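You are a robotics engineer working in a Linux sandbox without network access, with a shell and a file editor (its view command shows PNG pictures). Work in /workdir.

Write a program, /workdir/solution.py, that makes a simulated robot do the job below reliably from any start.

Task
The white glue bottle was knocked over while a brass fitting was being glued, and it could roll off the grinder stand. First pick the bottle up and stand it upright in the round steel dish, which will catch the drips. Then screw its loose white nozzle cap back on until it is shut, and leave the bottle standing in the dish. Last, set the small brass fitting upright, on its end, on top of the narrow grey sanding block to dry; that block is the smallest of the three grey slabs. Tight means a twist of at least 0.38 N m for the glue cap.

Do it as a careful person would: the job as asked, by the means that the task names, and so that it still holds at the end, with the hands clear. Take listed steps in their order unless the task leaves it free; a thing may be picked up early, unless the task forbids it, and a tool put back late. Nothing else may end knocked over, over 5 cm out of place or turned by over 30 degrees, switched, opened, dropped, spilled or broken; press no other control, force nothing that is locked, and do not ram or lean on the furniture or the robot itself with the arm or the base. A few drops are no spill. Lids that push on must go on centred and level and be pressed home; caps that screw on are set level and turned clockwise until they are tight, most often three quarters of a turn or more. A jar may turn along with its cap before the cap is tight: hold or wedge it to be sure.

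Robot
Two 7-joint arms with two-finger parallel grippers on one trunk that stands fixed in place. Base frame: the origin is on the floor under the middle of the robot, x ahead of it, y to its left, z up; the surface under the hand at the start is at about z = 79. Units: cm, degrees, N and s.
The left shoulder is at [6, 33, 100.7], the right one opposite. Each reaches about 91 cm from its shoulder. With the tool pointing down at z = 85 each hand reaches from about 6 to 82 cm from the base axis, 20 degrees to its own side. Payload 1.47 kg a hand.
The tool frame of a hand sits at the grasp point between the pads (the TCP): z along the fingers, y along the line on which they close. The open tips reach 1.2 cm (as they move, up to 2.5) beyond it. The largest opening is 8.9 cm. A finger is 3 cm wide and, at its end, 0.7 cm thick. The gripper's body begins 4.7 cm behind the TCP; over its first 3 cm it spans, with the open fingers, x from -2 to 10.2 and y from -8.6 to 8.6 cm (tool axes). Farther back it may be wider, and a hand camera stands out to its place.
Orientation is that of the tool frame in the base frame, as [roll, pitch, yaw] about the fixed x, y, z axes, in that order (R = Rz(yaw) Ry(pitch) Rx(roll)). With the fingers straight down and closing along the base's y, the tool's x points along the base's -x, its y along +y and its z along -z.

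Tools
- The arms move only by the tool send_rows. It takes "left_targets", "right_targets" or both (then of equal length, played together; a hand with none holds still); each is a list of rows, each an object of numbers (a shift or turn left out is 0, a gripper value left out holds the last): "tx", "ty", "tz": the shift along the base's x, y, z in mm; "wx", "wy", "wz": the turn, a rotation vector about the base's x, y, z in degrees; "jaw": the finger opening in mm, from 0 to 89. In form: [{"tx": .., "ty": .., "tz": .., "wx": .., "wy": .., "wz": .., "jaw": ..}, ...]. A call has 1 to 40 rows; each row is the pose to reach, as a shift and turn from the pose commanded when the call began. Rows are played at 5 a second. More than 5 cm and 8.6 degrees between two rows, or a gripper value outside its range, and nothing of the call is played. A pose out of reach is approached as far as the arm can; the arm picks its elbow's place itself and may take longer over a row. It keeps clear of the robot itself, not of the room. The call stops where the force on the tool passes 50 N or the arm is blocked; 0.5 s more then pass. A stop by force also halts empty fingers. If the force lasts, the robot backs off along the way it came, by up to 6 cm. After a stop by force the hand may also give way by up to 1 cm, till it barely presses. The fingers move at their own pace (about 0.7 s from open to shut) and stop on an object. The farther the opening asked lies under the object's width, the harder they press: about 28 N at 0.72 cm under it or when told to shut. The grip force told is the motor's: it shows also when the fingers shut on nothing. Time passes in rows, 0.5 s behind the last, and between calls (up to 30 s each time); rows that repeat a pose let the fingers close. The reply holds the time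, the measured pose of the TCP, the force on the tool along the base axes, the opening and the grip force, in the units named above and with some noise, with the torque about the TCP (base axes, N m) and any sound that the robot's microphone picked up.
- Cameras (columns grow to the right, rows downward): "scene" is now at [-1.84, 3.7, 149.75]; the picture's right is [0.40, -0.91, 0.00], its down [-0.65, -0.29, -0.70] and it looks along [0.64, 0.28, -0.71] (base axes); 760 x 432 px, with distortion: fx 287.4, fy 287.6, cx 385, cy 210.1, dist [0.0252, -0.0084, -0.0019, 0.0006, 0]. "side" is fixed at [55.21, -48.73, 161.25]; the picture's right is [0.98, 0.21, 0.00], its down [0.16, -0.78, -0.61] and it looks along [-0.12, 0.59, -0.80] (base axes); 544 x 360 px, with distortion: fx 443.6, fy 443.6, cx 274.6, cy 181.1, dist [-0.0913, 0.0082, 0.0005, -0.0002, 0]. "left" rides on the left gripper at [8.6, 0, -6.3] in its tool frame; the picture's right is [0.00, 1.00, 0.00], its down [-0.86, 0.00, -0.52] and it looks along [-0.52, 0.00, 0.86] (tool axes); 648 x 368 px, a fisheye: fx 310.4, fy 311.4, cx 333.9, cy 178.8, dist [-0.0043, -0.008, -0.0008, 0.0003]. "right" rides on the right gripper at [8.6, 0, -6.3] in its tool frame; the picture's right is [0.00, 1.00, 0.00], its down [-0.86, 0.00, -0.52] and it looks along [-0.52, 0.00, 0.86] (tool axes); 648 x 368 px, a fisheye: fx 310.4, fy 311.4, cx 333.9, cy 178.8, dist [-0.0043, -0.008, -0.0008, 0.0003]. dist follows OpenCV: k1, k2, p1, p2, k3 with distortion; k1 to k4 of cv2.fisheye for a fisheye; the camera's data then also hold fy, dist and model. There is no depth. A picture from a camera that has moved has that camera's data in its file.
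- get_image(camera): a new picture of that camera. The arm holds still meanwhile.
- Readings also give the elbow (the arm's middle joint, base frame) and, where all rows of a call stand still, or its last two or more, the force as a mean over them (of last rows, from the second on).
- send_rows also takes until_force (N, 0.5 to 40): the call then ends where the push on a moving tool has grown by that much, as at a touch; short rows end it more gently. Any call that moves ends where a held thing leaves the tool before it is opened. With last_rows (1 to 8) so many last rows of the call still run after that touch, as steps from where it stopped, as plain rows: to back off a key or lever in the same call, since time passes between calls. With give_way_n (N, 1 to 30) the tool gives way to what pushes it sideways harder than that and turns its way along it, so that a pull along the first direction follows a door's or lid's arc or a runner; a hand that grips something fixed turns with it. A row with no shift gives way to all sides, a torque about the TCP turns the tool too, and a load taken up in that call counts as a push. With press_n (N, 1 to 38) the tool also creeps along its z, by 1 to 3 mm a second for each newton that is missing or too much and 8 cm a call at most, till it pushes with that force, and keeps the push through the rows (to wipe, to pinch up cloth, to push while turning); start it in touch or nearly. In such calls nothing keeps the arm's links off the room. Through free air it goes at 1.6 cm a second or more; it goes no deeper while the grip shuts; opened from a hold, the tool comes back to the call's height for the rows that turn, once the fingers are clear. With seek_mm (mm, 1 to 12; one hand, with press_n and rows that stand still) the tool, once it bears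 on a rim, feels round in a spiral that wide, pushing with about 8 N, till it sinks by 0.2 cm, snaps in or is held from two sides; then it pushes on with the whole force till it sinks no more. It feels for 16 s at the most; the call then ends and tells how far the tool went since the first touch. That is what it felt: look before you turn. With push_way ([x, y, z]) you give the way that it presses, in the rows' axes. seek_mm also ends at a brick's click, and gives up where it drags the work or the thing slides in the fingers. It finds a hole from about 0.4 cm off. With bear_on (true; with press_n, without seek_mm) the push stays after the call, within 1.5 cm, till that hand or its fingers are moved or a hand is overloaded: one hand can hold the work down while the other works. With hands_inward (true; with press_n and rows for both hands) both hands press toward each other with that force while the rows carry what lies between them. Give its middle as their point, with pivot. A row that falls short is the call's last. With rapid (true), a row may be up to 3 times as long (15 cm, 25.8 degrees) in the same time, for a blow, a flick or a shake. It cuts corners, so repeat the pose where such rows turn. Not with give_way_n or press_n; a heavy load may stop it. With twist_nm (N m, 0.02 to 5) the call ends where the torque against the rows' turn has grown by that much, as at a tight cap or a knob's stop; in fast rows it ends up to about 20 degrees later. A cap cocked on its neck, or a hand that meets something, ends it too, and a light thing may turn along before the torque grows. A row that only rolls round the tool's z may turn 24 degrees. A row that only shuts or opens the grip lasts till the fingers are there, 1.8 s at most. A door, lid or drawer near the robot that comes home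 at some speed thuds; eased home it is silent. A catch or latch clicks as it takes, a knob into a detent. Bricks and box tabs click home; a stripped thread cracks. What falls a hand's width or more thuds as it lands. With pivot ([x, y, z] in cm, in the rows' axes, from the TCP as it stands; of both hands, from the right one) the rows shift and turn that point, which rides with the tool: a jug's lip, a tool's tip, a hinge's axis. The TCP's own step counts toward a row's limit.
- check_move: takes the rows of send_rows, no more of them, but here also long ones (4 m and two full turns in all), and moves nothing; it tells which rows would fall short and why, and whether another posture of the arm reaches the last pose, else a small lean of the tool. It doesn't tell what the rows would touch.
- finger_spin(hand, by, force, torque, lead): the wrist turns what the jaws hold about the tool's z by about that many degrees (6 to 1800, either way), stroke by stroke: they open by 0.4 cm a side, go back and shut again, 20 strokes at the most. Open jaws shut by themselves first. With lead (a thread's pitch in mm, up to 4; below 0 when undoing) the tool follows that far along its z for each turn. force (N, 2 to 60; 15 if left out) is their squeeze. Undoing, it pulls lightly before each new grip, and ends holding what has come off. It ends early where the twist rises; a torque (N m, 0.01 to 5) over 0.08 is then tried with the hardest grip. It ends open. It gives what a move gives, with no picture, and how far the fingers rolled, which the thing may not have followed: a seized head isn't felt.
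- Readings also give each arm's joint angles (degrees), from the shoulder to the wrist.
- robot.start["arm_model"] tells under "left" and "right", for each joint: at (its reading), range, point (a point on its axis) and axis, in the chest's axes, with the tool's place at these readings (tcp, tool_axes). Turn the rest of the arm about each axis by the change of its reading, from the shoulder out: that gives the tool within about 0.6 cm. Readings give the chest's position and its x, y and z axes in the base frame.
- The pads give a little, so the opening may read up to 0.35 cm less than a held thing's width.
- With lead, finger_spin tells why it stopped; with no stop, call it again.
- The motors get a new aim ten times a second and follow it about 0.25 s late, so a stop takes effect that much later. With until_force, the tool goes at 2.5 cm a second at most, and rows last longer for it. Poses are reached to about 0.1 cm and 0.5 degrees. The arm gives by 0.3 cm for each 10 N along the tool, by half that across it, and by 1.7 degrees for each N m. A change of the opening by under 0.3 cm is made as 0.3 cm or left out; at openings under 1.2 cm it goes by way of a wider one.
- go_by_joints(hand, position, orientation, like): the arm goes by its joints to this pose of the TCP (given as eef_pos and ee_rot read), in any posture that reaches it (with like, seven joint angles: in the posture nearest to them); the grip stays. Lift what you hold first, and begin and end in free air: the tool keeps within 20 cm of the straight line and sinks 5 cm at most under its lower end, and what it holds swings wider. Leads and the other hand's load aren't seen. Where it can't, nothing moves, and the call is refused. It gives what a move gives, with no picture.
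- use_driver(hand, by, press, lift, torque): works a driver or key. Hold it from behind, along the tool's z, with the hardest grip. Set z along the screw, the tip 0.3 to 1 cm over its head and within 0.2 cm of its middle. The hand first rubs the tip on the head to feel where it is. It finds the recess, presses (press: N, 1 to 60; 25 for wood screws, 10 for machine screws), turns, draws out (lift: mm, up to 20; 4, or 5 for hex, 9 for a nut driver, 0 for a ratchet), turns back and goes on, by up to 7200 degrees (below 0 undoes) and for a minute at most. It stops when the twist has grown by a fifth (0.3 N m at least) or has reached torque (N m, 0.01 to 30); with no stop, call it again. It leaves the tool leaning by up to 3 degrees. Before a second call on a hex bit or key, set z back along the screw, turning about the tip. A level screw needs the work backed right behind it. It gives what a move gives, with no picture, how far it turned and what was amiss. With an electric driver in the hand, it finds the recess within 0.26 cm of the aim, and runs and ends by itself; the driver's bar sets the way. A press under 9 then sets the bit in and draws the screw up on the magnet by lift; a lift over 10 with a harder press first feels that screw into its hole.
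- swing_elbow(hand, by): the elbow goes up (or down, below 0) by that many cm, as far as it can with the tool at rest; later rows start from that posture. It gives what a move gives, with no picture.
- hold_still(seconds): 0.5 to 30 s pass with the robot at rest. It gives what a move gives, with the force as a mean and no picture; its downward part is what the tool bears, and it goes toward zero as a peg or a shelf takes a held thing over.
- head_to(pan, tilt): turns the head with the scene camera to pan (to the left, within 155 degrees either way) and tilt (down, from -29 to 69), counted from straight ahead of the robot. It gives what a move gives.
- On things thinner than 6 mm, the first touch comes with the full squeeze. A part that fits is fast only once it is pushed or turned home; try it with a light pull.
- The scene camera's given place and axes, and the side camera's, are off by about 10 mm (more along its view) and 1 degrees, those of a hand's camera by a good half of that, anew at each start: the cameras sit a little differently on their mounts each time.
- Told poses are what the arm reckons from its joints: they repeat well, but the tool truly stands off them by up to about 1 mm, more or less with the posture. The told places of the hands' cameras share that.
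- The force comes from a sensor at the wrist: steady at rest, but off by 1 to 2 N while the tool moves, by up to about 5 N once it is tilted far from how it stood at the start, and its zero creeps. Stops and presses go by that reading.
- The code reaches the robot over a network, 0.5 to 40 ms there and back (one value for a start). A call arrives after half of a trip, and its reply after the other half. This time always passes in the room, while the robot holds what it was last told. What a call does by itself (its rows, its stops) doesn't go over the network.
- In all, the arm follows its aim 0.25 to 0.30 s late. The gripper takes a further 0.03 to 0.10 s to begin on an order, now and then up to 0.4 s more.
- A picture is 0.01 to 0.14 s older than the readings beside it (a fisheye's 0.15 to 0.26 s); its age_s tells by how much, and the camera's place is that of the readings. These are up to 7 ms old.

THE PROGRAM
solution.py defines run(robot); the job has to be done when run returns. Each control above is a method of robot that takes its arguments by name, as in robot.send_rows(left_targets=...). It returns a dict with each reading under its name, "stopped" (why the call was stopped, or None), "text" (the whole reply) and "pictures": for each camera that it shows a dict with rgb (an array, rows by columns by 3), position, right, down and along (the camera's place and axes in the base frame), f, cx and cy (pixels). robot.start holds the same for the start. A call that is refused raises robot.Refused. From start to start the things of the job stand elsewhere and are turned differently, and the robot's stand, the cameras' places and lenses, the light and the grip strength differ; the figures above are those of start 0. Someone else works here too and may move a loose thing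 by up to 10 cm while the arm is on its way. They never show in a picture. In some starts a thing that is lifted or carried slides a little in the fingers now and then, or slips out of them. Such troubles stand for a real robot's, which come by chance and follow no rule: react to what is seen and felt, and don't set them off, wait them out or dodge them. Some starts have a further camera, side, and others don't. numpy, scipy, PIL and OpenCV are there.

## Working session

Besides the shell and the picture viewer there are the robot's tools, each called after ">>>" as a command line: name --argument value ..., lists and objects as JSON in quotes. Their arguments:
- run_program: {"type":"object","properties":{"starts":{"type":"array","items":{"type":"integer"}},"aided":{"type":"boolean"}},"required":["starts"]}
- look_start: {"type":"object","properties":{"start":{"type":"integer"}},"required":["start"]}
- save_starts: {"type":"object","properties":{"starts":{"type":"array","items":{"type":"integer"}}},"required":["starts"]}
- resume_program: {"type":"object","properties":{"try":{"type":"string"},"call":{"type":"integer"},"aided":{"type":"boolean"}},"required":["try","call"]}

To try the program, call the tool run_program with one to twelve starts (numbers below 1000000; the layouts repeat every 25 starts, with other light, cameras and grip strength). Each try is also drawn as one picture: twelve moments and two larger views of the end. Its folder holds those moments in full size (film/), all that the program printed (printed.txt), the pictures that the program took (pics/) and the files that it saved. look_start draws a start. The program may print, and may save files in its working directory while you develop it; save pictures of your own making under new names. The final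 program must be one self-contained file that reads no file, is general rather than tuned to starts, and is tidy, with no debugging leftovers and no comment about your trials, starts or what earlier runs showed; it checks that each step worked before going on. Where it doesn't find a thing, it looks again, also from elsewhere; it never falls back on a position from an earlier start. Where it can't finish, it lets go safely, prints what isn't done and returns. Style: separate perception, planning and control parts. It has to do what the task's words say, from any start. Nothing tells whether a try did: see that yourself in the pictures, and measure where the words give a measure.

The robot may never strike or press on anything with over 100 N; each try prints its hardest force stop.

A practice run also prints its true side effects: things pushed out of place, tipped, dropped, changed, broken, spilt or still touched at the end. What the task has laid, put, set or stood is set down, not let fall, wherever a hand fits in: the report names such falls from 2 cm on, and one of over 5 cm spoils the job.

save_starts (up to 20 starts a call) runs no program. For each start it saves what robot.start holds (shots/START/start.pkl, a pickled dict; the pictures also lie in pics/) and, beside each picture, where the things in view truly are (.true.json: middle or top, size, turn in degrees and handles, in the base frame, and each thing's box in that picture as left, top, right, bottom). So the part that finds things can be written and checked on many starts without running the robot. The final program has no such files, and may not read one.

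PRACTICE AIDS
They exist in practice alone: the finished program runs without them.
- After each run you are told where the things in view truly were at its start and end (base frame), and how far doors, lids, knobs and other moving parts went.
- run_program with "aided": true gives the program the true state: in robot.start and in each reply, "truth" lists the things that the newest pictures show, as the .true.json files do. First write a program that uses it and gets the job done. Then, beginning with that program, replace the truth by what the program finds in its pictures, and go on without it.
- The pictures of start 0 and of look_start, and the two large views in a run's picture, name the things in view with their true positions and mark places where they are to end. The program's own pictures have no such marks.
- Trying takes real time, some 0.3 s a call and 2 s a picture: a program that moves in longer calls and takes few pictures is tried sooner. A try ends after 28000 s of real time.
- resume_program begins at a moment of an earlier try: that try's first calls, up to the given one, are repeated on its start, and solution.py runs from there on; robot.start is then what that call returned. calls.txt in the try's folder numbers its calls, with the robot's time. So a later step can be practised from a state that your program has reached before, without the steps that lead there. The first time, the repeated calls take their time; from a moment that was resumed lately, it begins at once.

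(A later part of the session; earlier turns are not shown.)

```bash
cd /workdir && cat src/1a_models.py src/1b_shapes.py src/1c_things.py
```

```text
"""Stand the glue bottle in the dish, screw its cap on, and set the brass fitting on the sanding block.

The file has five parts: models, perception, planning, control, and the job that joins them.
Lengths are in cm, angles in degrees, forces in N, and places in the robot's base frame.
"""
import itertools
from contextlib import suppress
from dataclasses import dataclass, replace
from functools import lru_cache

import cv2
import numpy as np
from scipy import ndimage
from scipy.optimize import least_squares
from scipy.spatial.distance import cdist
from scipy.spatial.transform import Rotation

# ======================================================================================
# Models: geometry, the things of the job, and the robot
# ======================================================================================

X, Y, Z = np.eye(3)
TOOL_DOWN = np.diag([-1.0, 1.0, -1.0])
SIDE = {"left": 1, "right": -1}
OTHER = {"left": "right", "right": "left"}
TABLE_Z = 79.0
FULL_OPENING = 8.9


class Setback(Exception):
    """A step did not work; the job looks again and tries anew."""


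class NoWay(Setback):
    """There is no clear way for an arm to where it should go."""


def length(vectors):
    return np.linalg.norm(vectors, axis=-1)


def unit(vectors):
    return vectors / (length(vectors)[..., None] + 1e-12)


def rotation(rotvec):
    return cv2.Rodrigues(np.radians(np.asarray(rotvec, float)))[0]


def rotation_vector(matrix):
    return Rotation.from_matrix(matrix).as_rotvec(degrees=True)


def angle_between(a, b):
    return np.degrees(np.arctan2(length(np.cross(a, b)), a @ b))


def swing(a, b):
    """The smallest rotation vector that takes direction a to direction b."""
    axis = np.cross(a, b)
    return (unit(axis) if length(axis) > 1e-9 else X) * angle_between(a, b)


def wrapped(angle):
    return (angle + 180) % 360 - 180


def heading(yaw):
    return rotation(yaw * Z) @ X


def bearing(vector):
    return np.degrees(np.arctan2(vector[1], vector[0]))


def tool_axes(yaw, lean=0.0):
    """Fingers down, camera on the side opposite to `yaw`; `lean` swings the fingertips toward `yaw`."""
    return rotation(yaw * Z) @ rotation(-lean * Y) @ TOOL_DOWN


class Pose:
    """A place `p` with axes `R`. Calling it maps points from its own frame to the outer one."""

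    def __init__(self, p, R=np.eye(3)):
        self.p = np.array(p, float)
        self.R = R

    def __call__(self, points):
        return self.p + np.asarray(points, float) @ self.R.T

    def __matmul__(self, other):
        return Pose(self(other.p), self.R @ other.R)

    @property
    def axis(self):
        return self.R[:, 2]

    @property
    def tilt(self):
        return angle_between(self.axis, Z)

    def inverse(self):
        return Pose(-self.p @ self.R, self.R.T)

    def shifted(self, shift):
        return Pose(self.p + shift, self.R)

    def backed(self, distance):
        return self.shifted(-distance * self.axis)

    def turned(self, rotvec, about):
        turn = rotation(rotvec)
        return Pose(about + turn @ (self.p - about), turn @ self.R)


def capsule(a, b, radius):
    """A row of spheres (x, y, z, r) from a to b."""
    a, b = np.asarray(a, float), np.asarray(b, float)
    count = int(np.ceil(length(b - a) / radius)) + 1
    return np.c_[np.linspace(a, b, count), np.full(count, radius)]


def placed(spheres, pose):
    return np.c_[pose(spheres[:, :3]), spheres[:, 3]]


def sphere_distance(points, spheres):
    """How far each point lies outside the nearest of the spheres."""
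    return (cdist(points.reshape(-1, 3), spheres[:, :3]) - spheres[:, 3]).min(1).reshape(points.shape[:-1])


def finger_reach(opening):
    """How far the fingertips stand out beyond the TCP."""
    return np.interp(opening, [2.0, 4.0, 6.0, FULL_OPENING], [2.5, 2.35, 2.05, 1.2])


@lru_cache(maxsize=64)
def gripper_spheres(opening):
    """The gripper with its camera as spheres in the tool frame."""
    tip = finger_reach(opening)
    parts = [capsule([0, 0, -10], [0, 0, -16], 4.2), capsule([5, 0, -12], [7.5, 0, -10], 2.2)]
    for side in (-1, 1):
        pad = side * (opening / 2 + 0.5)
        parts += [capsule([x, pad, tip - 0.55], [x, pad + side * 0.2, tip - 4.5], 0.6) for x in (-1, 1)]
        parts += [capsule([0, pad + side * 1.0, tip - 5.5], [0, pad + side * 2.0, tip - 7.5], 1.7),
                  capsule([0, pad + side * 1.5, tip - 8.0], [0, side * 4.0, -10.5], 2.0),
                  [[0, side * 2.0, -9.5, 3.8], [-4.5, side * 1.3, -10.5, 2.9], [9.0, side * 0.8, -7.2, 2.7]]]
    return np.vstack(parts)


class Arm:
    """Kinematics of one arm, from the model that the robot gives."""

    def __init__(self, start, hand):
        model = start["arm_model"][hand]
        chest = Pose(start["chest position"], np.array(start["chest axes"]).T)
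        self.zero = np.array(model["at"])
        self.limits = np.array(model["range"]).T + [[3], [-3]]
        self.points = chest(model["point"])
        self.axes = unit(np.array(model["axis"]) @ chest.R.T)
        self.tool = chest @ Pose(model["tcp"], np.array(model["tool_axes"]).T)

    def forward(self, joints):
        """The tool's pose, with a point on each joint's axis and those axes."""
        R, shift, points, axes = np.eye(3), np.zeros(3), [], []
        for point, axis, change in zip(self.points, self.axes, joints - self.zero):
            points.append(R @ point + shift)
            axes.append(R @ axis)
            R = R @ rotation(axis * change)
            shift = points[-1] - R @ point
        return Pose(shift, R) @ self.tool, np.array(points), np.array(axes)

    def rolled(self, joints, goal):
        """The joints with the last one set so that the tool is spun about its own axis like `goal`."""
        tool, _, axes = self.forward(joints)
        aligned = rotation(swing(tool.axis, goal.axis)) @ tool.R
        roll = bearing(aligned.T @ goal.R[:, 0]) * np.sign(axes[6] @ tool.axis)
        return np.r_[joints[:6], wrapped(joints[6] + roll)]

    def solve(self, goal, joints, rounds=8, any_roll=False):
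        """The joints nearest to the given ones that reach `goal`, or None.
        With `any_roll` the last joint may go round the other way."""
        for _ in range(rounds):
            tool, points, axes = self.forward(joints)
            miss = np.r_[goal.p - tool.p, 20 * cv2.Rodrigues(goal.R @ tool.R.T)[0].ravel()]
            if length(miss) < 0.1:
                return joints
            jacobian = np.vstack([np.cross(axes, tool.p - points).T, 20 * axes.T])
            step = jacobian.T @ np.linalg.solve(jacobian @ jacobian.T + np.eye(6), miss)
            joints = joints + np.degrees(step) * min(1, 0.4 / np.abs(step).max())
            roll = wrapped(joints[6])
            joints = joints.clip(*self.limits)
            if any_roll:
                joints[6] = roll
        return None

    def link_spheres(self, joints):
        """The arm from above the elbow to the flange as spheres."""
        tool, points, axes = self.forward(joints)
        shoulder, elbow, wrist = points[0], points[3], points[4]
        bend = wrist - axes[4] * ((wrist - elbow) @ axes[4])
        return np.vstack([capsule((shoulder + elbow) / 2, elbow, 7.0), capsule(bend, wrist, 5.5),
                          capsule(wrist - 2.5 * axes[5], wrist + 2.5 * axes[5], 5.0),
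                          capsule(tool([0, 0, -25]), tool([0, 0, -18]), 4.6)])


class RoundShape:
    """A solid of revolution about its own z. `profile` lists (radius, height) from the foot up."""

    CELL = 0.05

    def __init__(self, profile):
        profile = np.array(profile, float)
        self.corners = np.vstack([[0, profile[0, 1]], profile, [0, profile[-1, 1]]])
        self.normals = unit(np.diff(self.corners, axis=0))[:, ::-1] * [1, -1]
        self.radius, self.height = profile.max(0)
        self.middle = np.array([0, 0, self.height / 2])
        section = np.zeros(np.rint(profile.max(0) / self.CELL).astype(int)[::-1] + 1, np.uint8)
        cv2.fillPoly(section, [np.rint(self.corners / self.CELL).astype(np.int32)], 1)
        section = np.pad(section, ((1, 1), (0, 1))) > 0
        self.field = self.CELL * (ndimage.distance_transform_edt(~section) - ndimage.distance_transform_edt(section))
        rings = np.vstack([np.linspace(a, b, int(length(b - a) / 2) + 1, endpoint=False)
                           for a, b in zip(self.corners[1:], self.corners[2:])])
        self.surface = np.array([r * heading(yaw) + h * Z for r, h in rings for yaw in range(0, 360, 30)])

    def distance(self, points):
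        """How far points, in the shape's own frame, lie outside it (below 0: inside)."""
        cells = np.stack([points[..., 2] / self.CELL + 1, length(points[..., :2]) / self.CELL], -1)
        nearest = np.rint(cells).astype(int).clip(0, np.array(self.field.shape) - 1)
        return self.field[nearest[..., 0], nearest[..., 1]] + self.CELL * length(cells - nearest)

    def outline(self, eye, spacing):
        """Points of the edges that are seen from `eye`, with the directions of those edges."""
        points, directions = [], []
        for (r, h), below, above in zip(self.corners[1:-1], self.normals, self.normals[1:]):
            angles = np.linspace(0, 2 * np.pi, int(2 * np.pi * r / spacing) + 2)[:-1]
            out = np.c_[np.cos(angles), np.sin(angles), 0 * angles]
            first, second = (n[0] * (out @ eye - r) + n[1] * (eye[2] - h) > 0 for n in (below, above))
            edge = (first != second) | (first & second & (below @ above < 0.5))
            points.append(r * out[edge] + h * Z)
            directions.append(np.cross(Z, out[edge]))
        for low, high, normal in zip(self.corners, self.corners[1:], self.normals):
            cosine = (normal @ low - normal[1] * eye[2]) / (normal[0] * length(eye[:2]) + 1e-9)
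            count = int(round(length(high - low) / spacing))
            if abs(cosine) < 1 and count:
                steps = low + (np.arange(count)[:, None] + 0.5) / count * (high - low)
                for side in (-1, 1):
                    plane = np.array([heading(bearing(eye) + side * np.degrees(np.arccos(cosine))), Z])
                    points.append(steps @ plane)
                    directions.append(np.tile(unit(high - low) @ plane, (count, 1)))
        points, directions = np.vstack(points), np.vstack(directions)
        sight = points + np.geomspace(0.4, self.height + self.radius, 20)[:, None, None] * unit(eye - points)
        seen = self.distance(sight).min(0) > -0.08
        return points[seen], directions[seen]


class SlabShape:
    """A box that lies on its own x-y plane."""

    def __init__(self, size):
        self.size = np.array(size, float)
        self.radius, self.height = length(self.size[:2]) / 2, self.size[2]
        self.middle = np.array([0, 0, self.height / 2])
        self.surface = self.middle + self.size * list(itertools.product((-0.5, 0.5), repeat=3))

    def distance(self, points):
        beyond = np.abs(points - self.middle) - self.size / 2
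        return length(beyond.clip(0)) + np.minimum(beyond.max(-1), 0)

    def outline(self, eye, spacing):
        """Points along the rim of the top face, with the rim's directions."""
        corners = self.size * [[0.5, 0.5, 1], [-0.5, 0.5, 1], [-0.5, -0.5, 1], [0.5, -0.5, 1]]
        sides = [np.linspace(a, b, int(length(b - a) / spacing))[1:-1] for a, b in zip(corners, np.roll(corners, 1, 0))]
        return np.vstack(sides), np.vstack([np.tile(unit(side[-1] - side[0]), (len(side), 1)) for side in sides])


@dataclass(frozen=True)
class Thing:
    name: str
    shape: object
    rests: tuple        # for each way it can lie: its tilt, and the height at which it is best seen
    colour: tuple       # weights of log RGB that make it stand out; None if only its edges do
    contrast: float     # by how much it then stands out at least
    width: float = 0.0  # between the fingers

    def resting(self, tilt, yaw, spot):
        """Its pose with its middle over `spot` and its lowest point at the height of that spot."""
        R = rotation(yaw * Z) @ rotation(tilt * Y)
        return Pose(spot - (R @ self.shape.middle) * [1, 1, 0] - (self.shape.surface @ R[2]).min() * Z, R)

    def centre(self, pose):
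        return pose(self.shape.middle)

    def is_near(self, a, b):
        shift, turn = length(self.centre(a) - self.centre(b)), angle_between(a.axis, b.axis)
        return shift < 0.8 and turn < 1 + 50 / self.shape.height

    def lowest(self, pose):
        return pose(self.shape.surface)[:, 2].min()


WHITE, BRASS, GREY = (0, 0, 1), (-1, 2, -1), (-1, 0, 1)
DISH_FLOOR = 1.4
BOTTLE = Thing("glue bottle", RoundShape([(3.55, 0), (3.62, 13.1), (1.55, 15.95), (1.55, 16.6)]),
               rests=((90, 3.6), (0, 9.0)), colour=WHITE, contrast=0.4, width=7.15)
CAP = Thing("glue cap", RoundShape([(1.8, 0), (1.8, 1.6), (0.55, 1.65), (0.3, 4.2)]),
            rests=((0, 1.5), (90, 1.8), (120, 1.7)), colour=WHITE, contrast=0.35, width=3.6)
FITTING = Thing("brass fitting", RoundShape([(1.05, 0), (1.05, 1.2), (1.3, 1.2), (1.3, 2.0), (1.05, 2.0),
                                             (1.05, 3.2), (0.65, 3.2), (0.65, 0.1)]),
                rests=((0, 1.6), (90, 1.25)), colour=BRASS, contrast=0.2, width=2.5)
DISH = Thing("steel dish", RoundShape([(4.2, 0), (6.0, 4.2), (5.7, 4.2), (4.95, DISH_FLOOR)]),
             rests=((0, 4.1),), colour=None, contrast=0.1)
BLOCK = Thing("sanding block", SlabShape((19.7, 8.0, 4.0)), rests=((0, 3.9),), colour=GREY, contrast=0.2)
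```

```bash
cd /workdir && cat src/2a_views.py src/2c_scene.py
```

```text
# ======================================================================================
# Perception: cameras, the relief of the bench, and finding the things
# ======================================================================================

class View:
    """One picture of a hand camera, with the means to go between pixels and places."""

    def __init__(self, hand, picture, tool, opening, mount, other_arm):
        axes = np.array([picture[name] for name in ("right", "down", "along")]).T
        self.hand = hand
        self.tool = tool
        self.other_arm = other_arm
        self.told = Pose(picture["position"], Rotation.from_matrix(axes).as_matrix())
        self.focal = np.array([picture["f"], picture["fy"]])
        self.centre = np.array([picture["cx"], picture["cy"]])
        self.lens = np.r_[picture["dist"][::-1], 1.0]
        self.rgb = np.ascontiguousarray(picture["rgb"], np.uint8)
        self.smooth = cv2.GaussianBlur(self.rgb.astype(np.float32), (0, 0), 0.7)
        self.remount(mount)
        self.clear = (length(self.pixels() - self.centre) < 1.02 * self.focal[0]).astype(np.uint8)
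        self.hide_fingers(opening)

    def remount(self, mount):
        """Correct the told camera pose by `mount`: a turn and a shift in the camera's own axes."""
        self.pose = self.told @ Pose(mount[3:], rotation(mount[:3]))

    def pixels(self):
        return np.indices(self.rgb.shape[:2])[::-1].transpose(1, 2, 0)

    def project(self, points):
        local = (points - self.pose.p) @ self.pose.R
        radius = length(local[..., :2]) + 1e-9
        angle = np.arctan2(radius, local[..., 2])
        bent = angle * np.polyval(self.lens, np.minimum(angle, 1.3) ** 2)
        return local[..., :2] * (bent / radius)[..., None] * self.focal + self.centre

    def own_rays(self, pixels):
        """Directions of pixels in the camera's own axes."""
        offset = (pixels - self.centre) / self.focal
        angle = bent = length(offset)
        for _ in range(5):
            angle = bent / np.polyval(self.lens, angle ** 2)
        return np.concatenate([unit(offset) * np.sin(angle)[..., None], np.cos(angle)[..., None]], -1)

    def sees(self, points):
        """Which of the points fall on the unhidden part of the picture."""
        column, row = np.moveaxis(np.rint(self.project(points)).astype(int), -1, 0)
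        rows, columns = self.clear.shape
        inside = (row >= 0) & (row < rows) & (column >= 0) & (column < columns)
        return inside & (self.clear[row * inside, column * inside] > 0)

    def hide_fingers(self, opening):
        tip = finger_reach(opening)
        for side in (-1, 1):
            for inner, outer, far, near in ((-0.1, 1.3, 0.2, -3), (-0.1, 1.8, -2.2, -6), (-0.7, 2.6, -4.6, -8)):
                across = side * (opening / 2 + np.array([inner, outer]))
                box = self.tool(list(itertools.product((-1.7, 1.7), across, (tip + far, tip + near))))
                cv2.fillConvexPoly(self.clear, cv2.convexHull(np.rint(self.project(box)).astype(np.int32)), 0)


def sample(image, pixels, mode=cv2.INTER_LINEAR):
    return cv2.remap(image, pixels.astype(np.float32), None, mode)


def calibrate(views):
    """The mount error of one camera: features must meet in space, most of them on the table."""
    sift = cv2.SIFT_create(contrastThreshold=0.015)
    features = []
    for view in views:
        mask = cv2.erode(view.clear, np.ones((11, 11), np.uint8))
        points, marks = sift.detectAndCompute(cv2.cvtColor(view.rgb, cv2.COLOR_RGB2GRAY), mask)
        if len(points) > 20:
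            features.append((view, view.own_rays(np.array([point.pt for point in points]) - 0.25), marks))
    matches = []
    for (a, rays_a, marks_a), (b, rays_b, marks_b) in itertools.combinations(features, 2):
        pairs = np.array([(best.queryIdx, best.trainIdx) for best, second
                          in cv2.BFMatcher().knnMatch(marks_a, marks_b, 2) if best.distance < 0.7 * second.distance])
        if len(pairs) > 8 and length(a.told.p - b.told.p) > 3:
            matches.append((a, rays_a[pairs[:, 0]], b, rays_b[pairs[:, 1]]))

    def misfit(mount, table_weight):
        for view in views:
            view.remount(mount)
        terms = [0.7 * mount]
        for a, rays_a, b, rays_b in matches:
            rays_a, rays_b = rays_a @ a.pose.R.T, rays_b @ b.pose.R.T
            plane_a, plane_b = (np.cross(b.pose.p - a.pose.p, rays) for rays in (rays_a, rays_b))
            across = np.cross(rays_a, rays_b)
            distance = (plane_b * across).sum(1) / (across ** 2).sum(1)
            terms += [a.focal[0] * (plane_a * rays_b).sum(1) / np.hypot(length(plane_a), length(plane_b)),
                      table_weight * (a.pose.p[2] + distance * rays_a[:, 2] - TABLE_Z)]
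        return np.concatenate(terms)

    mount = np.zeros(6)
    for scale, table_weight in ((3.0, 0), (1.0, 0), (0.4, 2)):
        mount = least_squares(misfit, mount, args=(table_weight,), loss="cauchy", f_scale=scale, max_nfev=40).x
    for view in views:
        view.remount(mount)
    return mount


def stereo_ranges(view, partner, rays):
    """The distance along each of the view's rays, by matching within the planes that hold both cameras."""
    per_radian, disparities = 300, 160
    base = partner.pose.p - view.pose.p
    normal = unit(np.cross(view.pose.axis, base))
    axes = np.array([unit(base), normal, np.cross(unit(base), normal)])
    local = rays @ axes.T
    along, around = np.arcsin(local[..., 0].clip(-1, 1)), np.arctan2(local[..., 1], local[..., 2])
    origin = np.array([along.min() - disparities / per_radian, around.min()])
    a, b = np.meshgrid(np.arange(origin[0], along.max(), 1 / per_radian),
                       np.arange(origin[1], around.max(), 1 / per_radian))
    directions = np.dstack([np.sin(a), np.cos(a) * np.sin(b), np.cos(a) * np.cos(b)]) @ axes
    images, clear = [], []
    for each in (view, partner):
        pixels = each.project(each.pose.p + directions)
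        images.append(sample((255 * (each.smooth / 255) ** 0.7).astype(np.uint8), pixels))
        clear.append(sample(each.clear, pixels, cv2.INTER_NEAREST) > 0)
    matcher = cv2.StereoSGBM_create(0, disparities, 3, P1=150, P2=1200, disp12MaxDiff=1, uniquenessRatio=10,
                                    speckleWindowSize=120, speckleRange=2, preFilterCap=31,
                                    mode=cv2.STEREO_SGBM_MODE_HH4)
    bands = zip(*(np.array_split(image, len(image) // 400 + 1) for image in images))   # to save memory
    shift = np.vstack([matcher.compute(*pair) for pair in bands]).astype(np.float32) / 16
    source = (np.arange(shift.shape[1]) - shift).clip(0, shift.shape[1] - 1).astype(int)
    shift[~clear[0] | ~np.take_along_axis(clear[1], source, 1)] = 0
    parallax = sample(shift, (np.dstack([along, around]) - origin) * per_radian, cv2.INTER_NEAREST) / per_radian
    return np.where(parallax > 0.01, length(base) * np.cos(along - parallax) / np.sin(parallax.clip(0.01)), np.nan)


class Grid:
    """Square cells over a level rectangle."""

    def __init__(self, low, high, step):
        self.low, self.step = np.array(low, float), step
        self.shape = tuple(np.rint((np.array(high) - self.low) / step).astype(int) + 1)
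        self.xy = self.low + step * np.indices(self.shape).transpose(1, 2, 0)

    def points(self, z):
        return np.dstack([self.xy, np.broadcast_to(z, self.shape)])

    def cells(self, points):
        cells = np.rint((points[..., :2] - self.low) / self.step).astype(int).clip(0, np.array(self.shape) - 1)
        return cells[..., 0], cells[..., 1]


BENCH = Grid((24, -66), (100, 60), 0.5)
WORK_AREA = Grid((24, -50), (88, 46), 0.25)


def measure_relief(views):
    """The height of the topmost surface over each cell of BENCH; NaN where nothing was seen."""
    def remoteness(a, b):
        apart = length(a.pose.p - b.pose.p)
        return apart + 15 * length(a.pose.axis - b.pose.axis) + 100 * (apart < 3)

    scans, cloud = [], []
    low, high = [*BENCH.low, TABLE_Z - 1], [*BENCH.xy[-1, -1], 130]
    for view in views:
        rays = view.own_rays(view.pixels()) @ view.pose.R.T
        for partner in sorted(views, key=lambda other: remoteness(view, other))[:2]:
            if remoteness(view, partner) < 20:
                ranges = stereo_ranges(view, partner, rays).astype(np.float32)
                scans.append((view, ranges))
                points = (view.pose.p + rays * ranges[..., None])[::2, ::2].reshape(-1, 3)
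                cloud.append(points[((points > low) & (points < high)).all(1)])
    cloud = np.concatenate(cloud)
    cloud = cloud[np.unique(np.floor(cloud / 0.4) @ [1, 1e3, 1e6], return_index=True)[1]]
    support, conflict = np.zeros((2, len(cloud)))
    for view, ranges in scans:
        seen = view.sees(cloud)
        column, row = np.rint(view.project(cloud[seen])).astype(int).T
        beyond = ranges[row, column] - length(cloud[seen] - view.pose.p)
        support[seen] += np.abs(beyond) < 0.6
        conflict[seen] += beyond > 1.5
    cloud = cloud[(support >= 3) & (support > conflict)]
    relief = np.full(BENCH.shape, np.nan)
    np.fmax.at(relief, BENCH.cells(cloud), cloud[:, 2])
    return relief


def without(relief, surface):
    """The relief with the thing that has these surface points taken out of it."""
    footprint = np.zeros(BENCH.shape, np.uint8)
    cv2.fillConvexPoly(footprint, cv2.convexHull(np.int32(BENCH.cells(surface))[::-1].T.copy()), 1)
    near = ndimage.distance_transform_edt(footprint == 0) * BENCH.step < 1.6
    return np.where(near & ~(relief > surface[:, 2].max() + 1.6), TABLE_Z, relief)


def tidied(relief):
    """The relief with unseen cells filled from their neighbours, and without stray specks."""
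    nearest_seen = ndimage.distance_transform_edt(np.isnan(relief), return_distances=False, return_indices=True)
    relief = relief[tuple(nearest_seen)]
    relief = np.minimum(relief, ndimage.rank_filter(relief, -4, size=5))
    return np.where(relief < TABLE_Z + 6, ndimage.grey_opening(relief, 4), relief)


class Scene:
    """What is known of the bench: the poses of the things, and the relief of everything else."""

    FIELD_HEIGHT = 50

    def __init__(self):
        self.poses = {}
        self.table = np.zeros(BENCH.shape, bool)   # cells that are well within the table top
        self.set_relief(np.where(BENCH.xy[..., 0] < 56, TABLE_Z + 22, TABLE_Z + 34))   # until the bench is seen

    def set_relief(self, relief):
        self.relief = np.where(relief > TABLE_Z + 1.3, relief - 0.3, 0)
        solid = self.relief[..., None] >= TABLE_Z + np.arange(0, self.FIELD_HEIGHT, BENCH.step)
        self.field = np.full(solid.shape, self.FIELD_HEIGHT, np.float32)
        if solid.any():
            self.field[:] = ndimage.distance_transform_edt(~solid) * BENCH.step

    def distance_to_things(self, points, ignore=()):
        distance = np.full(points.shape[:-1], float(self.FIELD_HEIGHT))
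        for thing, pose in self.poses.items():
            if thing not in ignore:
                distance = np.minimum(distance, thing.shape.distance(pose.inverse()(points)))
        return distance

    def distance(self, points, ignore=()):
        """How far points lie from everything on the table but the things in `ignore` (below 0: inside)."""
        cells = (points - [*BENCH.low, TABLE_Z]) / BENCH.step
        distance = ndimage.map_coordinates(self.field, np.moveaxis(cells, -1, 0), order=1, mode="nearest")
        distance = np.minimum(distance, points[..., 2] - self.relief[BENCH.cells(points)])
        return np.minimum(distance, self.distance_to_things(points, ignore))

    def distance_to_supports(self, points):
        """How far points lie from the table and the block."""
        others = [thing for thing in self.poses if thing is not BLOCK]
        return np.minimum(points[..., 2] - TABLE_Z, self.distance_to_things(points, others))

    def hides(self, thing, points, eye, other_arm, distance=None):
        """Which points of the thing something else, or the other arm, hides from the eye."""
        sight = points + np.geomspace(0.03, 0.95, 36)[:, None, None] * (eye - points)
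        return np.minimum((distance or self.distance)(sight, (thing,)), sphere_distance(sight, other_arm)).min(0) < 0

    def hider(self, thing, distance=None):
        return lambda view, points: self.hides(thing, points, view.pose.p, view.other_arm, distance)

    def dish_floor(self):
        return self.poses[DISH](DISH_FLOOR * Z)

    def block_top(self):
        return self.poses[BLOCK](BLOCK.shape.height * Z)

    def neck(self):
        """The pose of a cap that sits on the bottle's neck."""
        return self.poses[BOTTLE] @ Pose(BOTTLE.shape.height * Z)

    def supports(self, thing, grid):
        """The heights at which the thing may rest, each with the cells where it may."""
        free = self.relief[BENCH.cells(grid.xy)] < TABLE_Z + thing.shape.height + 4
        if thing in (CAP, FITTING) and BOTTLE in self.poses:
            free &= BOTTLE.shape.distance(self.poses[BOTTLE].inverse()(grid.points(TABLE_Z + 3.6))) > 0
        in_dish = thing is not DISH and DISH in self.poses and length(grid.xy - self.dish_floor()[:2]) < 5.0
        yield TABLE_Z, free & np.logical_not(in_dish)
        if np.any(in_dish):
            yield self.dish_floor()[2], free & in_dish
        elif thing is BOTTLE:
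            yield TABLE_Z + DISH_FLOOR, free & (self.relief[BENCH.cells(grid.xy)] > TABLE_Z + 14)
        if thing is FITTING and BLOCK in self.poses:
            top = self.block_top()[2]
            yield top, BLOCK.shape.distance(self.poses[BLOCK].inverse()(grid.points(top))) < 0.1

    def sightings(self, thing, views, grid, hidden, relief=None):
        for support, allowed in self.supports(thing, grid):
            if allowed.any():
                yield from search_round(thing, views, grid, support, allowed, hidden, relief)
        if thing is CAP and BOTTLE in self.poses and self.poses[BOTTLE].tilt < 10:
            yield fit_outline(CAP.shape, self.neck(), views, (0.3, 0.3, 0.3, 0, 0, 0), hidden)
        if thing is DISH and BOTTLE in self.poses and self.poses[BOTTLE].tilt < 10:
            yield fit_resting(DISH, Pose([*self.poses[BOTTLE].p[:2], TABLE_Z]), views, hidden)

    def survey(self, views):
        """Find all things anew, and take the rest of the relief as fixed."""
        relief, earlier, self.poses = measure_relief(views), self.poses, {}
        level = ndimage.binary_opening(np.abs(relief - TABLE_Z) < 0.7)
        self.table = ndimage.binary_erosion(ndimage.binary_closing(level, iterations=10), iterations=7)
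        for thing in (BLOCK, BOTTLE, DISH, CAP, FITTING):
            self.relief, hidden = tidied(relief), self.hider(thing, self.distance_to_things)
            found = (search_block(views, relief, hidden) if thing is BLOCK else
                     self.sightings(thing, views, WORK_AREA, hidden, self.relief if thing is BOTTLE else None))
            pose = best_of([*found, *(refits(thing, earlier[thing], views, hidden) if thing in earlier else ())])
            if pose:
                self.poses[thing] = pose
                relief = without(relief, pose(thing.shape.surface))
        self.set_relief(tidied(relief))

    def is_still_there(self, thing, view):
        pose = best_of(refits(thing, self.poses[thing], [view], self.hider(thing)), least=0.4)
        return pose is not None and thing.is_near(pose, self.poses[thing])

    def find_again(self, thing, view):
        """Update the thing's pose from a new view, also if it was moved. Tells whether it was seen."""
        last, hidden = self.poses[thing], self.hider(thing)
        pose = best_of(refits(thing, last, [view], hidden), least=0.55)
        if pose is None and thing is not BLOCK:
            around = Grid(thing.centre(last)[:2] - 20, thing.centre(last)[:2] + 20, 0.25)
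            pose = best_of(self.sightings(thing, [view], around, hidden))
        if pose:
            self.poses[thing] = pose
        return pose is not None

    def bottle_stands_in_dish(self):
        if BOTTLE not in self.poses or DISH not in self.poses:
            return False
        return self.poses[BOTTLE].tilt < 5 and length(self.poses[BOTTLE].p - self.dish_floor()) < 1.7

    def cap_is_on_neck(self):
        return CAP in self.poses and BOTTLE in self.poses and length(self.poses[CAP].p - self.neck().p) < 1.0

    def fitting_stands_on_block(self):
        if FITTING not in self.poses or BLOCK not in self.poses:
            return False
        on_top = self.poses[BLOCK].inverse()(self.poses[FITTING].p) - BLOCK.shape.height * Z
        return self.poses[FITTING].tilt < 10 and (np.abs(on_top) < [8.0, 2.7, 1.2]).all()
```

```bash
cd /workdir && cat src/2b_find.py src/4_control.py; cat build.sh; cat dev/common.py; ls runs | tail -12
```

```text
@dataclass
class Sighting:
    """A fitted pose, and how well the pictures bear it out (about 0.3 by chance, 1 at best)."""
    pose: Pose
    merit: float


def scan_edges(shape, pose, views, frame, reach, hidden):
    """Edge strength across the projected outline, every half pixel up to `reach` pixels to each side;
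    by how many pixels each outline point moves for a shift or turn about the axes of `frame`;
    and the number of outline points, seen or not."""
    offsets = np.arange(-reach - 0.5, reach + 0.75, 0.5)[:, None]
    strengths, gains, total = [np.zeros((0, len(offsets) - 2))], [np.zeros((0, 6))], 0
    for view in views:
        eye = pose.inverse()(view.pose.p)
        points, directions = shape.outline(eye, max(0.04 * shape.radius, length(eye - shape.middle) / 70))
        points, directions = pose(points), directions @ pose.R.T
        seen = view.sees(points) & ~hidden(view, points)
        if not seen.any():
            continue
        total += len(points)
        points, directions = points[seen], directions[seen]
        pixels = view.project(points)
        slopes = np.stack([100 * (view.project(points + 0.01 * axis) - pixels) for axis in (X, Y, Z)], -1)
        along = unit(np.einsum("nij,nj->ni", slopes, directions))
        across = along[:, ::-1] * [1, -1]
        lines = sum(sample(view.smooth, (pixels + step * along)[:, None] + offsets * across[:, None])
                    for step in (-1.5, 0, 1.5)) / 3
        strengths.append(length(lines[:, 2:] - lines[:, :-2]) / (lines.mean((1, 2))[:, None] + 30))
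        pull = np.einsum("ni,nij->nj", across, slopes)
        gains.append(np.c_[pull @ frame, np.radians(np.cross(points - pose(shape.middle), pull)) @ frame])
    return np.vstack(strengths), np.vstack(gains), total


def fit_outline(shape, guess, views, doubt, hidden, frame=np.eye(3)):
    """Fit the shape's outline to the edges in the views.
    `doubt` says how far the guess may be off: three shifts and three turns, in the axes of `frame`."""
    doubt = np.array(doubt, float)

    def moved(change):
        shift, turn = frame @ (change * doubt)[:3], frame @ (change * doubt)[3:]
        return guess.turned(turn, guess(shape.middle)).shifted(shift)

    change, trials = np.zeros(6), np.random.default_rng(0).normal(size=(700, 6))
    trials[0] = 0
    for spread, blur, reach in ((1.0, 4.0, 40), (0.35, 2.0, 16), (0.12, 1.0, 8)):
        strength, gain, _ = scan_edges(shape, moved(change), views, frame, reach, hidden)
        if len(gain) < 12:
            return Sighting(guess, 0.0)
        evidence = ndimage.gaussian_filter1d(strength / (strength + 0.08), 2 * blur, axis=1)
        index = np.rint(2 * (reach + (spread * trials * doubt) @ gain.T)).astype(int).clip(0, 4 * reach)
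        change = change + spread * trials[evidence[np.arange(len(gain)), index].sum(1).argmax()]

    for window in (2.5, 1.5, 1.0, 1.0):
        strength, gain, total = scan_edges(shape, moved(change), views, frame, 6, hidden)
        if len(gain) < 12:
            return Sighting(guess, 0.0)
        left, level, right = strength[:, :-2], strength[:, 1:-1], strength[:, 2:]
        offsets = np.arange(-5.5, 5.75, 0.5) + 0.25 * (right - left) / (2 * level - left - right).clip(1e-6)
        weights = ((level >= left) & (level > right)) * level / (level + 0.08) / (1 + (offsets / window) ** 2) ** 2
        best = (np.arange(len(gain)), weights.argmax(1))
        weight, miss, gain = weights[best], offsets[best].clip(-6, 6), gain * doubt
        change = change + np.linalg.solve(gain.T * weight @ gain + np.eye(6), gain.T @ (weight * miss) - change)
    hits = (np.abs(miss) < 1.2) & (level[best] > 0.03) & (level[best] >= 0.7 * strength[:, 7:-7].max(1))
    return Sighting(moved(change), hits.sum() / max(len(hits), 0.3 * total))


def bore_shows(pose, views):
    """Whether the fitting's dark bore is seen where its upper end should be."""
    ring = np.array([heading(yaw) for yaw in range(0, 360, 30)])
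    points = pose(FITTING.shape.height * Z + np.array([0.25 * ring, 0.85 * ring]))
    tones = [np.median(sample(view.smooth, view.project(points))[..., 0], 1)
             for view in views if view.sees(points[0, 0])]
    return bool(tones) and np.median([bore / (rim + 1) for bore, rim in tones]) < 0.6


def fit_resting(thing, guess, views, hidden, doubt=0.5):
    """Fit a thing that lies or stands on a level support, in the views nearest to it."""
    centre = thing.centre(guess)
    views = sorted((view for view in views if view.sees(guess(thing.shape.surface)).any()),
                   key=lambda view: length(view.pose.p - centre))[:20 if thing is BLOCK else 6]
    height_doubt = 0.6 if thing is BLOCK else 0.06
    yaw_doubt = 50 / thing.shape.radius if guess.tilt > 45 or thing is BLOCK else 0
    return fit_outline(thing.shape, guess, views, doubt * np.array([1, 1, height_doubt, 0, 0, yaw_doubt]), hidden)


def refits(thing, pose, views, hidden):
    """Sightings of a thing at its last pose, and near it."""
    return [fit_resting(thing, pose, views, hidden, doubt) for doubt in (0.12, 0.5)]


def colour_cue(thing, view):
    """How much more each pixel looks like the thing than most of the picture does."""
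    tones = np.log(view.smooth + 8)
    if thing.colour:
        cue = tones @ np.array(thing.colour, np.float32)
    else:
        cue = cv2.morphologyEx(tones[..., 2], cv2.MORPH_GRADIENT, np.ones((3, 3))).clip(0, 0.8)
    return cue - np.median(cue[view.clear > 0])


def brass_share(pose, view):
    """How much of the fitting's body, at this pose, falls on brass in the picture."""
    points = pose(0.3 * FITTING.shape.middle + 0.7 * FITTING.shape.surface)
    return np.mean(sample(colour_cue(FITTING, view), view.project(points)[None]) > FITTING.contrast)


def fit_held(thing, tool, pose, views, hidden):
    """Sightings of a thing that was at `pose` in the fingers and may since have turned or slid, most likely down."""
    turn, down = min(14, 60 / thing.shape.height), -tool.R[2] * (X + Z)
    slides = [x * X + z * Z for x, z in itertools.product((0, -0.7, 0.7), repeat=2)]
    slides += [drop * down for drop in (1.4, 2.0, 2.6) if thing is not CAP]   # a cap would have fallen out by then
    for slide, tip in itertools.product(slides, (0, -turn, turn)):
        guess = tool @ pose.turned(tip * Y, 1.5 * Z).shifted(slide)
        sighting = fit_outline(thing.shape, guess, views, (0.3, 0.08, 0.3, 1, turn / 3, 1), hidden, tool.R)
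        if thing is FITTING:
            sighting.merit *= np.interp(brass_share(sighting.pose, views[0]), (0.5, 0.8), (0, 1.2))
        fitted = tool.inverse() @ sighting.pose
        shift = tool.R @ (thing.centre(fitted) - thing.centre(pose))
        change = length(shift) + angle_between(fitted.axis, pose.axis) / turn
        yield Sighting(fitted, sighting.merit - 0.04 * change - 0.1 * length([*shift[:2], max(shift[2], 0)]))


def top_view(thing, views, grid, z):
    """How strongly each cell at height `z` looks like the thing, in nearly all views that see it."""
    points = grid.points(z)
    layers = [np.where(view.sees(points), sample(colour_cue(thing, view), view.project(points)), np.inf)
              for view in views]
    count = np.isfinite(layers).sum(0)
    lowest = np.take_along_axis(np.sort(layers, 0), (count // 4)[None], 0)[0]
    return np.where(count > 0, lowest, 0).astype(np.float32)


def contrast_map(picture, step, section):
    """How far the cells under `section` stand out from those round it, on its weaker sides."""
    gap = ndimage.distance_transform_edt(~ndimage.binary_fill_holes(section)) * step
    rows, columns = np.indices(section.shape) - len(section) // 2
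    sector = np.floor(np.arctan2(rows, columns) / (2 * np.pi) * 6) % 6
    contrasts = []
    for k in range(6):
        inside, around = (mask & (sector == k) for mask in (section, (gap > 0.5) & (gap < 1.5)))
        contrasts.append(cv2.filter2D(picture, -1, inside / max(inside.sum(), 1) - around / around.sum()))
    return np.sort(contrasts, 0)[:4].mean(0)


def propose(thing, rest, picture, grid, allowed):
    """The cells and yaws at which a top view looks most like the thing at this rest, with their contrasts."""
    tilt, level = rest
    half = grid.step * np.ceil((max(thing.shape.radius, thing.shape.height / 2) * 1.15 + 1.5) / grid.step)
    patch = Grid((-half, -half), (half, half), grid.step).points(level)
    yaws = np.arange(0, 360, 10 if half > 6 else 30) if tilt or thing is BLOCK else [0]
    sections = [thing.shape.distance(thing.resting(tilt, yaw, np.zeros(3)).inverse()(patch)) < 0.05 for yaw in yaws]
    contrast = np.array([contrast_map(picture, grid.step, section) for section in sections])
    best = np.where(allowed, contrast.max(0), 0)
    peaks = np.argwhere((best == ndimage.maximum_filter(best, int(half / grid.step))) & (best > 0.5 * thing.contrast))
    peaks = sorted(map(tuple, peaks), key=lambda cell: -best[cell])[:4]
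    return [(cell, yaws[contrast[(..., *cell)].argmax()], best[cell]) for cell in peaks]


def search_round(thing, views, grid, support, allowed, hidden, relief=None):
    """Sightings of a round thing, in any of its rests, on a support at the given height.
    A relief that still holds the thing helps to make it stand out."""
    for tilt, level in thing.rests:
        picture = top_view(thing, views, grid, support + level)
        if relief is not None:
            picture += np.float32(thing.contrast) * (relief[BENCH.cells(grid.xy)] > support + level)
        for cell, yaw, contrast in propose(thing, (tilt, level), picture, grid, allowed):
            for turn in (0, 180) if tilt else (0,):
                guess = thing.resting(tilt, yaw + turn, np.r_[grid.xy[cell], support])
                sighting = fit_resting(thing, guess, views, hidden)
                if thing is FITTING and not tilt:
                    sighting.merit *= 1.3 if bore_shows(sighting.pose, views) else 0.5
                yield Sighting(sighting.pose, sighting.merit * min(1, contrast / thing.contrast))


def search_block(views, relief, hidden):
    """Sightings of the block, as a grey plateau of its size in the relief."""
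    height = ndimage.median_filter(np.nan_to_num(relief, nan=TABLE_Z), 3)
    raised = (height > TABLE_Z + BLOCK.shape.height - 1) & (height < TABLE_Z + 3 * BLOCK.shape.height)
    picture = top_view(BLOCK, views, BENCH, height) - np.float32(0.3) * ~raised
    underside = ndimage.median_filter(height, 9) - BLOCK.shape.height - 0.4
    for cell, yaw, _ in propose(BLOCK, BLOCK.rests[0], picture, BENCH, raised):
        yield fit_resting(BLOCK, BLOCK.resting(0, yaw, np.r_[BENCH.xy[cell], underside[cell]]), views, hidden)


def best_of(sightings, least=0.5):
    """The pose of the best sighting, or None if even that is doubtful."""
    best = max(sightings, key=lambda sighting: sighting.merit, default=None)
    return best.pose if best and best.merit >= least else None


# ======================================================================================
# Control: the robot's calls and readings
# ======================================================================================

class Rig:
    """The robot with its latest readings, and what its hands hold."""

    ROWS_PER_CALL = 26
    SQUEEZE = 1.15

    def __init__(self, robot):
        self.robot, self.readings = robot, dict(robot.start)
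        self.grips = dict.fromkeys(SIDE)

    def call(self, control, **arguments):
        """Use a control; gives the reason why it stopped early, or None."""
        try:
            reply = getattr(self.robot, control)(**arguments)
        except self.robot.Refused as refusal:
            raise Setback(f"the robot refused {control}: {refusal}") from refusal
        self.readings.update(reply)
        return reply.get("stopped")

    def tool(self, hand):
        axes = Rotation.from_euler("xyz", self.readings[f"{hand}_ee_rot"], degrees=True).as_matrix()
        return Pose(self.readings[f"{hand}_eef_pos"], axes)

    def opening(self, hand):
        return self.readings[f"{hand}_width"]

    def stance(self, hand):
        joints = np.array(self.readings[f"{hand}_joint angles"])
        return Stance(hand, self.tool(hand), self.opening(hand), self.grips[hand], joints)

    def picture(self, hand):
        self.call("hold_still", seconds=0.5)
        self.check_grips()
        self.call("get_image", camera=hand)
        return self.readings["pictures"][hand]

    def lift_force(self, hand):
        """The upward force on the tool at rest."""
        self.call("hold_still", seconds=0.6)
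        return self.readings.get(f"{hand}_mean force", self.readings[f"{hand}_ft_force"])[2]

    def twist(self, hand):
        """The torque on the tool about the vertical."""
        return self.readings[f"{hand}_moment"][2]

    def check_grips(self):
        for hand, grip in self.grips.items():
            if grip and not 0.3 - self.SQUEEZE < self.opening(hand) - grip.thing.width < 1.4:
                self.grips[hand] = None
                raise Setback(f"the {grip.thing.name} is not in the {hand} hand")

    def rows(self, hand, tools):
        start = self.tool(hand)
        steps = [np.r_[10 * (tool.p - start.p), rotation_vector(tool.R @ start.R.T)] for tool in tools]
        return {f"{hand}_targets": [dict(zip(("tx", "ty", "tz", "wx", "wy", "wz"), step.tolist())) for step in steps]}

    def follow(self, hand, tools, **options):
        """Send the hand through the tool poses; gives the reason why it stopped early, or None."""
        for first in range(0, len(tools), self.ROWS_PER_CALL):
            if first and not self.is_at(hand, tools[first - 1]):
                return "it fell short"
            stopped = self.call("send_rows", **self.rows(hand, tools[first:first + self.ROWS_PER_CALL]), **options)
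            self.check_grips()
            if stopped:
                return stopped
        return None

    def is_at(self, hand, goal):
        tool = self.tool(hand)
        return length(tool.p - goal.p) < 1.0 and length(rotation_vector(tool.R @ goal.R.T)) < 2.0

    def move(self, hand, tools, **options):
        """Like `follow`, for a move that has to get to its end."""
        stopped = self.follow(hand, tools, **options)
        if stopped or not self.is_at(hand, tools[-1]):
            raise Setback(f"the {hand} hand did not get through its move: {stopped or 'it fell short'}")

    def slide_to(self, hand, goal, step=2.5, **options):
        self.move(hand, straight(self.tool(hand), goal, step), **options)

    def lower_to_touch(self, hand, depth, force):
        """Go down slowly; tells whether something was met within `depth`."""
        tool = self.tool(hand)
        return bool(self.follow(hand, straight(tool, tool.shifted(-depth * Z), step=0.12), until_force=force))

    def turn(self, hand, about, angle, step, **options):
        """Turn clockwise about the vertical through a point; gives the reason for an early stop, or None."""
        tool, count = self.tool(hand), int(np.ceil(abs(angle) / step))
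        return self.follow(hand, [tool.turned(-angle * (k + 1) / count * Z, about) for k in range(count)], **options)

    def take_posture(self, stance):
        """Go to a stance nearby by the joints; tells whether the robot agreed to."""
        angles = Rotation.from_matrix(stance.tool.R).as_euler("xyz", degrees=True)
        try:
            stopped = self.call("go_by_joints", hand=stance.hand, position=stance.tool.p.tolist(),
                                orientation=angles.tolist(), like=stance.joints.tolist())
        except Setback:
            return False
        self.check_grips()
        if stopped:
            raise Setback(f"the {stance.hand} hand did not get through its move: {stopped}")
        return True

    def set_opening(self, hand, opening):
        self.grips[hand] = None
        if abs(self.opening(hand) - opening) > 0.2:
            self.call("send_rows", **{f"{hand}_targets": [{"jaw": 10 * opening}]})

    def grip(self, hand, thing, pose):
        self.set_opening(hand, thing.width - self.SQUEEZE)
        self.grips[hand] = Grip.on(thing, pose, self.tool(hand))
        self.check_grips()


#!/bin/sh
# build.sh [dev ATTEMPTS [RUN CALL]]: concatenates src/*.py (plus dev hooks) into solution.py
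cd /workdir; cat src/*.py > solution.py
if [ "$1" = dev ]; then cat dev/tail.py >> solution.py; echo "ATTEMPTS=${2:-2}; RESUME='$3 $4'.split(); DROP='$DROP'.split()" >> solution.py; fi
python3 -m py_compile solution.py
import sys,glob,pickle,time,os,json
sys.path.insert(0,'/workdir/dev')
from m import mont
exec(''.join(open(f).read() for f in sorted(glob.glob('/workdir/src/*.py'))))
np.set_printoptions(precision=2,suppress=True,linewidth=200)
def rpy(a): return Rotation.from_euler('xyz',a,degrees=True).as_matrix()
def survey(run,cal=True):
    S=pickle.load(open(f'/workdir/runs/{run}/survey.pkl','rb')); V=[]; T={}
    for h,pic,st in S:
        V.append(View(h,pic,Pose(st[h+'_eef_pos'],rpy(st[h+'_ee_rot'])),st[h+'_width'],np.zeros(6),np.array([[0,0,0,1.]])))
        T.update({t['name']:t for t in st['truth']})
    f=f'/workdir/runs/{run}/cal.pkl'
    if not os.path.exists(f):
        t=time.time(); M={h:calibrate([v for v in V if v.hand==h]) for h in SIDE}; t1=time.time()
        H=measure_relief(V); print(run,M,t1-t,time.time()-t1); pickle.dump((M,H),open(f,'wb'))
    M,H=pickle.load(open(f,'rb'))
    for v in V: v.remount(M[v.hand])
    return V,H,T
def hm(H,k=3):
    im=cv2.applyColorMap(np.clip((np.nan_to_num(H)-78)*7,0,255).astype(np.uint8),cv2.COLORMAP_TURBO); im[np.isnan(H)]=0
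    return cv2.resize(im[::-1,::-1],None,fx=k,fy=k,interpolation=0)
RUNS=['011_start19','011_start8','011_start2','011_start21']
N={BOTTLE:'wood glue bottle',CAP:'glue cap',FITTING:'brass fitting',DISH:'steel parts dish',BLOCK:'grey sanding block'}
def overlay(s,P,v,size=300,zoom=1.25):
    c=P(s.middle); u=v.project(c); half=int(310*zoom*max(s.radius,s.height/2)/length(v.pose.p-c))+4; k=size/(2*half)
    M=np.array([[k,0,size/2-k*u[0]],[0,k,size/2-k*u[1]]]); src=v.rgb[...,::-1].copy(); src[...,0][v.clear==0]=150
    im=cv2.warpAffine(src,M,(size,size),flags=cv2.INTER_CUBIC)
    p,d=s.outline(P.inverse()(v.pose.p),0.1*s.radius+0.1)
    for q in v.project(P(p)): cv2.circle(im,tuple(np.rint(M@[*q,1]).astype(int).tolist()),1,(0,0,255),-1)
    return im
def desc(st):
    sw=swing(-Z,st.tool.axis); c=np.r_[0,0,0,sw[:2],bearing((rotation(-sw)@st.tool.R@TOOL_DOWN)[:,0])]; return f"{st.hand[0]} p{st.tool.p.round(1)} yaw{c[5]:.0f} lean{np.hypot(c[3],c[4])*-np.sign(st.tool.R[2,0]):.0f} q{st.joints.round().astype(int)}"
def planner(r):
    st=pickle.load(open(f'runs/{r}/survey.pkl','rb'))[0][2]; arms={h:Arm(st,h) for h in SIDE}
    P,H=pickle.load(open(f'runs/{r}/scene.pkl','rb')); S=Scene(); S.set_relief(H+0.3); S.poses={t:Pose(*P[t.name]) for t in N}
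    return Planner(arms,S),S
def load_view(f,mounts=None):
    h,pic,st,mount,oa,poses=pickle.load(open(f,'rb'))
    if mounts is not None: mount=mounts[h]
    v=View(h,pic,Pose(st[h+'_eef_pos'],rpy(st[h+'_ee_rot'])),st[h+'_width'],np.zeros(6) if mount is None else mount,oa)
    v.st=st; v.poses={t:Pose(*poses[t.name]) for t in N if t.name in poses}; v.truth={t['name']:t for t in st.get('truth') or []}
    return v
def run_survey(run,c):
    """views of the survey that ended at call c, cached relief"""
    d=f'/workdir/runs/{run}/'; M,P,H=pickle.load(open(d+f'scene{c:03d}.pkl','rb'))
    prev=max([0]+[int(f[-7:-4]) for f in glob.glob(d+'scene???.pkl') if int(f[-7:-4])<c])
    fs=[f for f in sorted(glob.glob(d+'v???.pkl')) if prev<int(f[-7:-4])<=c]
    V=[load_view(f,M) for f in fs]; V=[v for v in V if v.st[v.hand+'_width']<1]
    f=d+f'relief{c:03d}.pkl'
    if not os.path.exists(f): pickle.dump(measure_relief(V),open(f,'wb'))
    T={}
    for v in V: T.update(v.truth)
    return V,pickle.load(open(f,'rb')),T
class _Robot:
    class Refused(Exception): pass
def job_at(run,c):
    st=pickle.load(open(f'/workdir/runs/{run}/state{c:03d}.pkl','rb')); r=_Robot(); r.start=st['readings']; j=Job(r); j.mounts=st['mounts']; j.scene.table=st.get('table',j.scene.table)
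    j.scene.set_relief(st['relief']+0.3); j.scene.poses={t:Pose(*st['poses'][t.name]) for t in N if t.name in st['poses']}
    return j
def worst(pl,A,ignore=()):
    d=pl.scene.distance(A[...,:3],ignore)-A[...,3]; i=np.unravel_index(d.argmin(),d.shape); return f"{d.min():.1f} index{[int(k) for k in i]} at{A[i]}"
def draw(pl,stances,k=7):
    """top view of relief, things and arms"""
    S=pl.scene; im=cv2.resize(hm(S.relief+0.3,1),None,fx=k/2,fy=k/2,interpolation=0); im=np.pad(im,((0,25*k),(0,0),(0,0)))
    px=lambda p:(int((BENCH.xy[-1,-1][1]-p[1])*k),int((BENCH.xy[-1,-1][0]-p[0])*k))
    for t,p in S.poses.items():
        for q in p(t.shape.surface): cv2.circle(im,px(q),1,(255,255,255),-1)
    for st in stances:
        for s in sorted(pl.spheres(st).tolist(),key=lambda s:s[2]):
            c=cv2.applyColorMap(np.uint8([[np.clip((s[2]-s[3]-78)*7,0,255)]]),cv2.COLORMAP_TURBO)[0,0].tolist(); cv2.circle(im,px(s),int(s[3]*k),c,1)
    return im[15*k:,10*k:-10*k]
def png_view(f,opening,mount=np.zeros(6)):
    j=json.load(open(f[:-4]+'.json')); j['rgb']=cv2.imread(f)[...,::-1]
    cam=Pose(j['position'],Rotation.from_matrix(np.array([j[k] for k in('right','down','along')]).T).as_matrix())
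    c=Pose([8.6,0,-6.3],Rotation.from_matrix(np.array([[0,1,0],[-.86,0,-.52],[-.52,0,.86]]).T).as_matrix())
    return View(f[:-4].split('_')[-1],j,cam@c.inverse(),opening,mount,np.array([[0,0,0,1.]]))
def png_scene(run,first,earlier=None):
    """planner for the survey made of 20 pictures from index `first` of a clean run (cached)"""
    fs=[f for f in sorted(glob.glob(f'/workdir/runs/{run}/pics/*.png')) if '/000' not in f]; c=f'/workdir/dev/cache_{run}_{first}.pkl'
    if not os.path.exists(c):
        V=[png_view(f,0) for f in fs[:20]]; M={h:calibrate([v for v in V if v.hand==h]) for h in SIDE}
        V=[png_view(f,0,M[f[:-4].split('_')[-1]]) for f in fs[first:first+20]]; S=Scene(); S.poses=dict(earlier or {}); S.survey(V)
        pickle.dump((M,S.relief,S.table,{t.name:(p.p,p.R) for t,p in S.poses.items()}),open(c,'wb'))
    M,H,T,P=pickle.load(open(c,'rb')); S=Scene(); S.set_relief(H+0.3); S.table=T; S.poses={t:Pose(*P[t.name]) for t in N if t.name in P}
    st=pickle.load(open('/workdir/shots/2/start.pkl','rb'))
    return Planner({h:Arm(st,h) for h in SIDE},S)
029_start108023
029_start219024
029_start86021
029_start97022
030_start108023
030_start300000
030_start411048
030_start522511
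031_start633327
031_start744408
031_start855519
031_start966617
```

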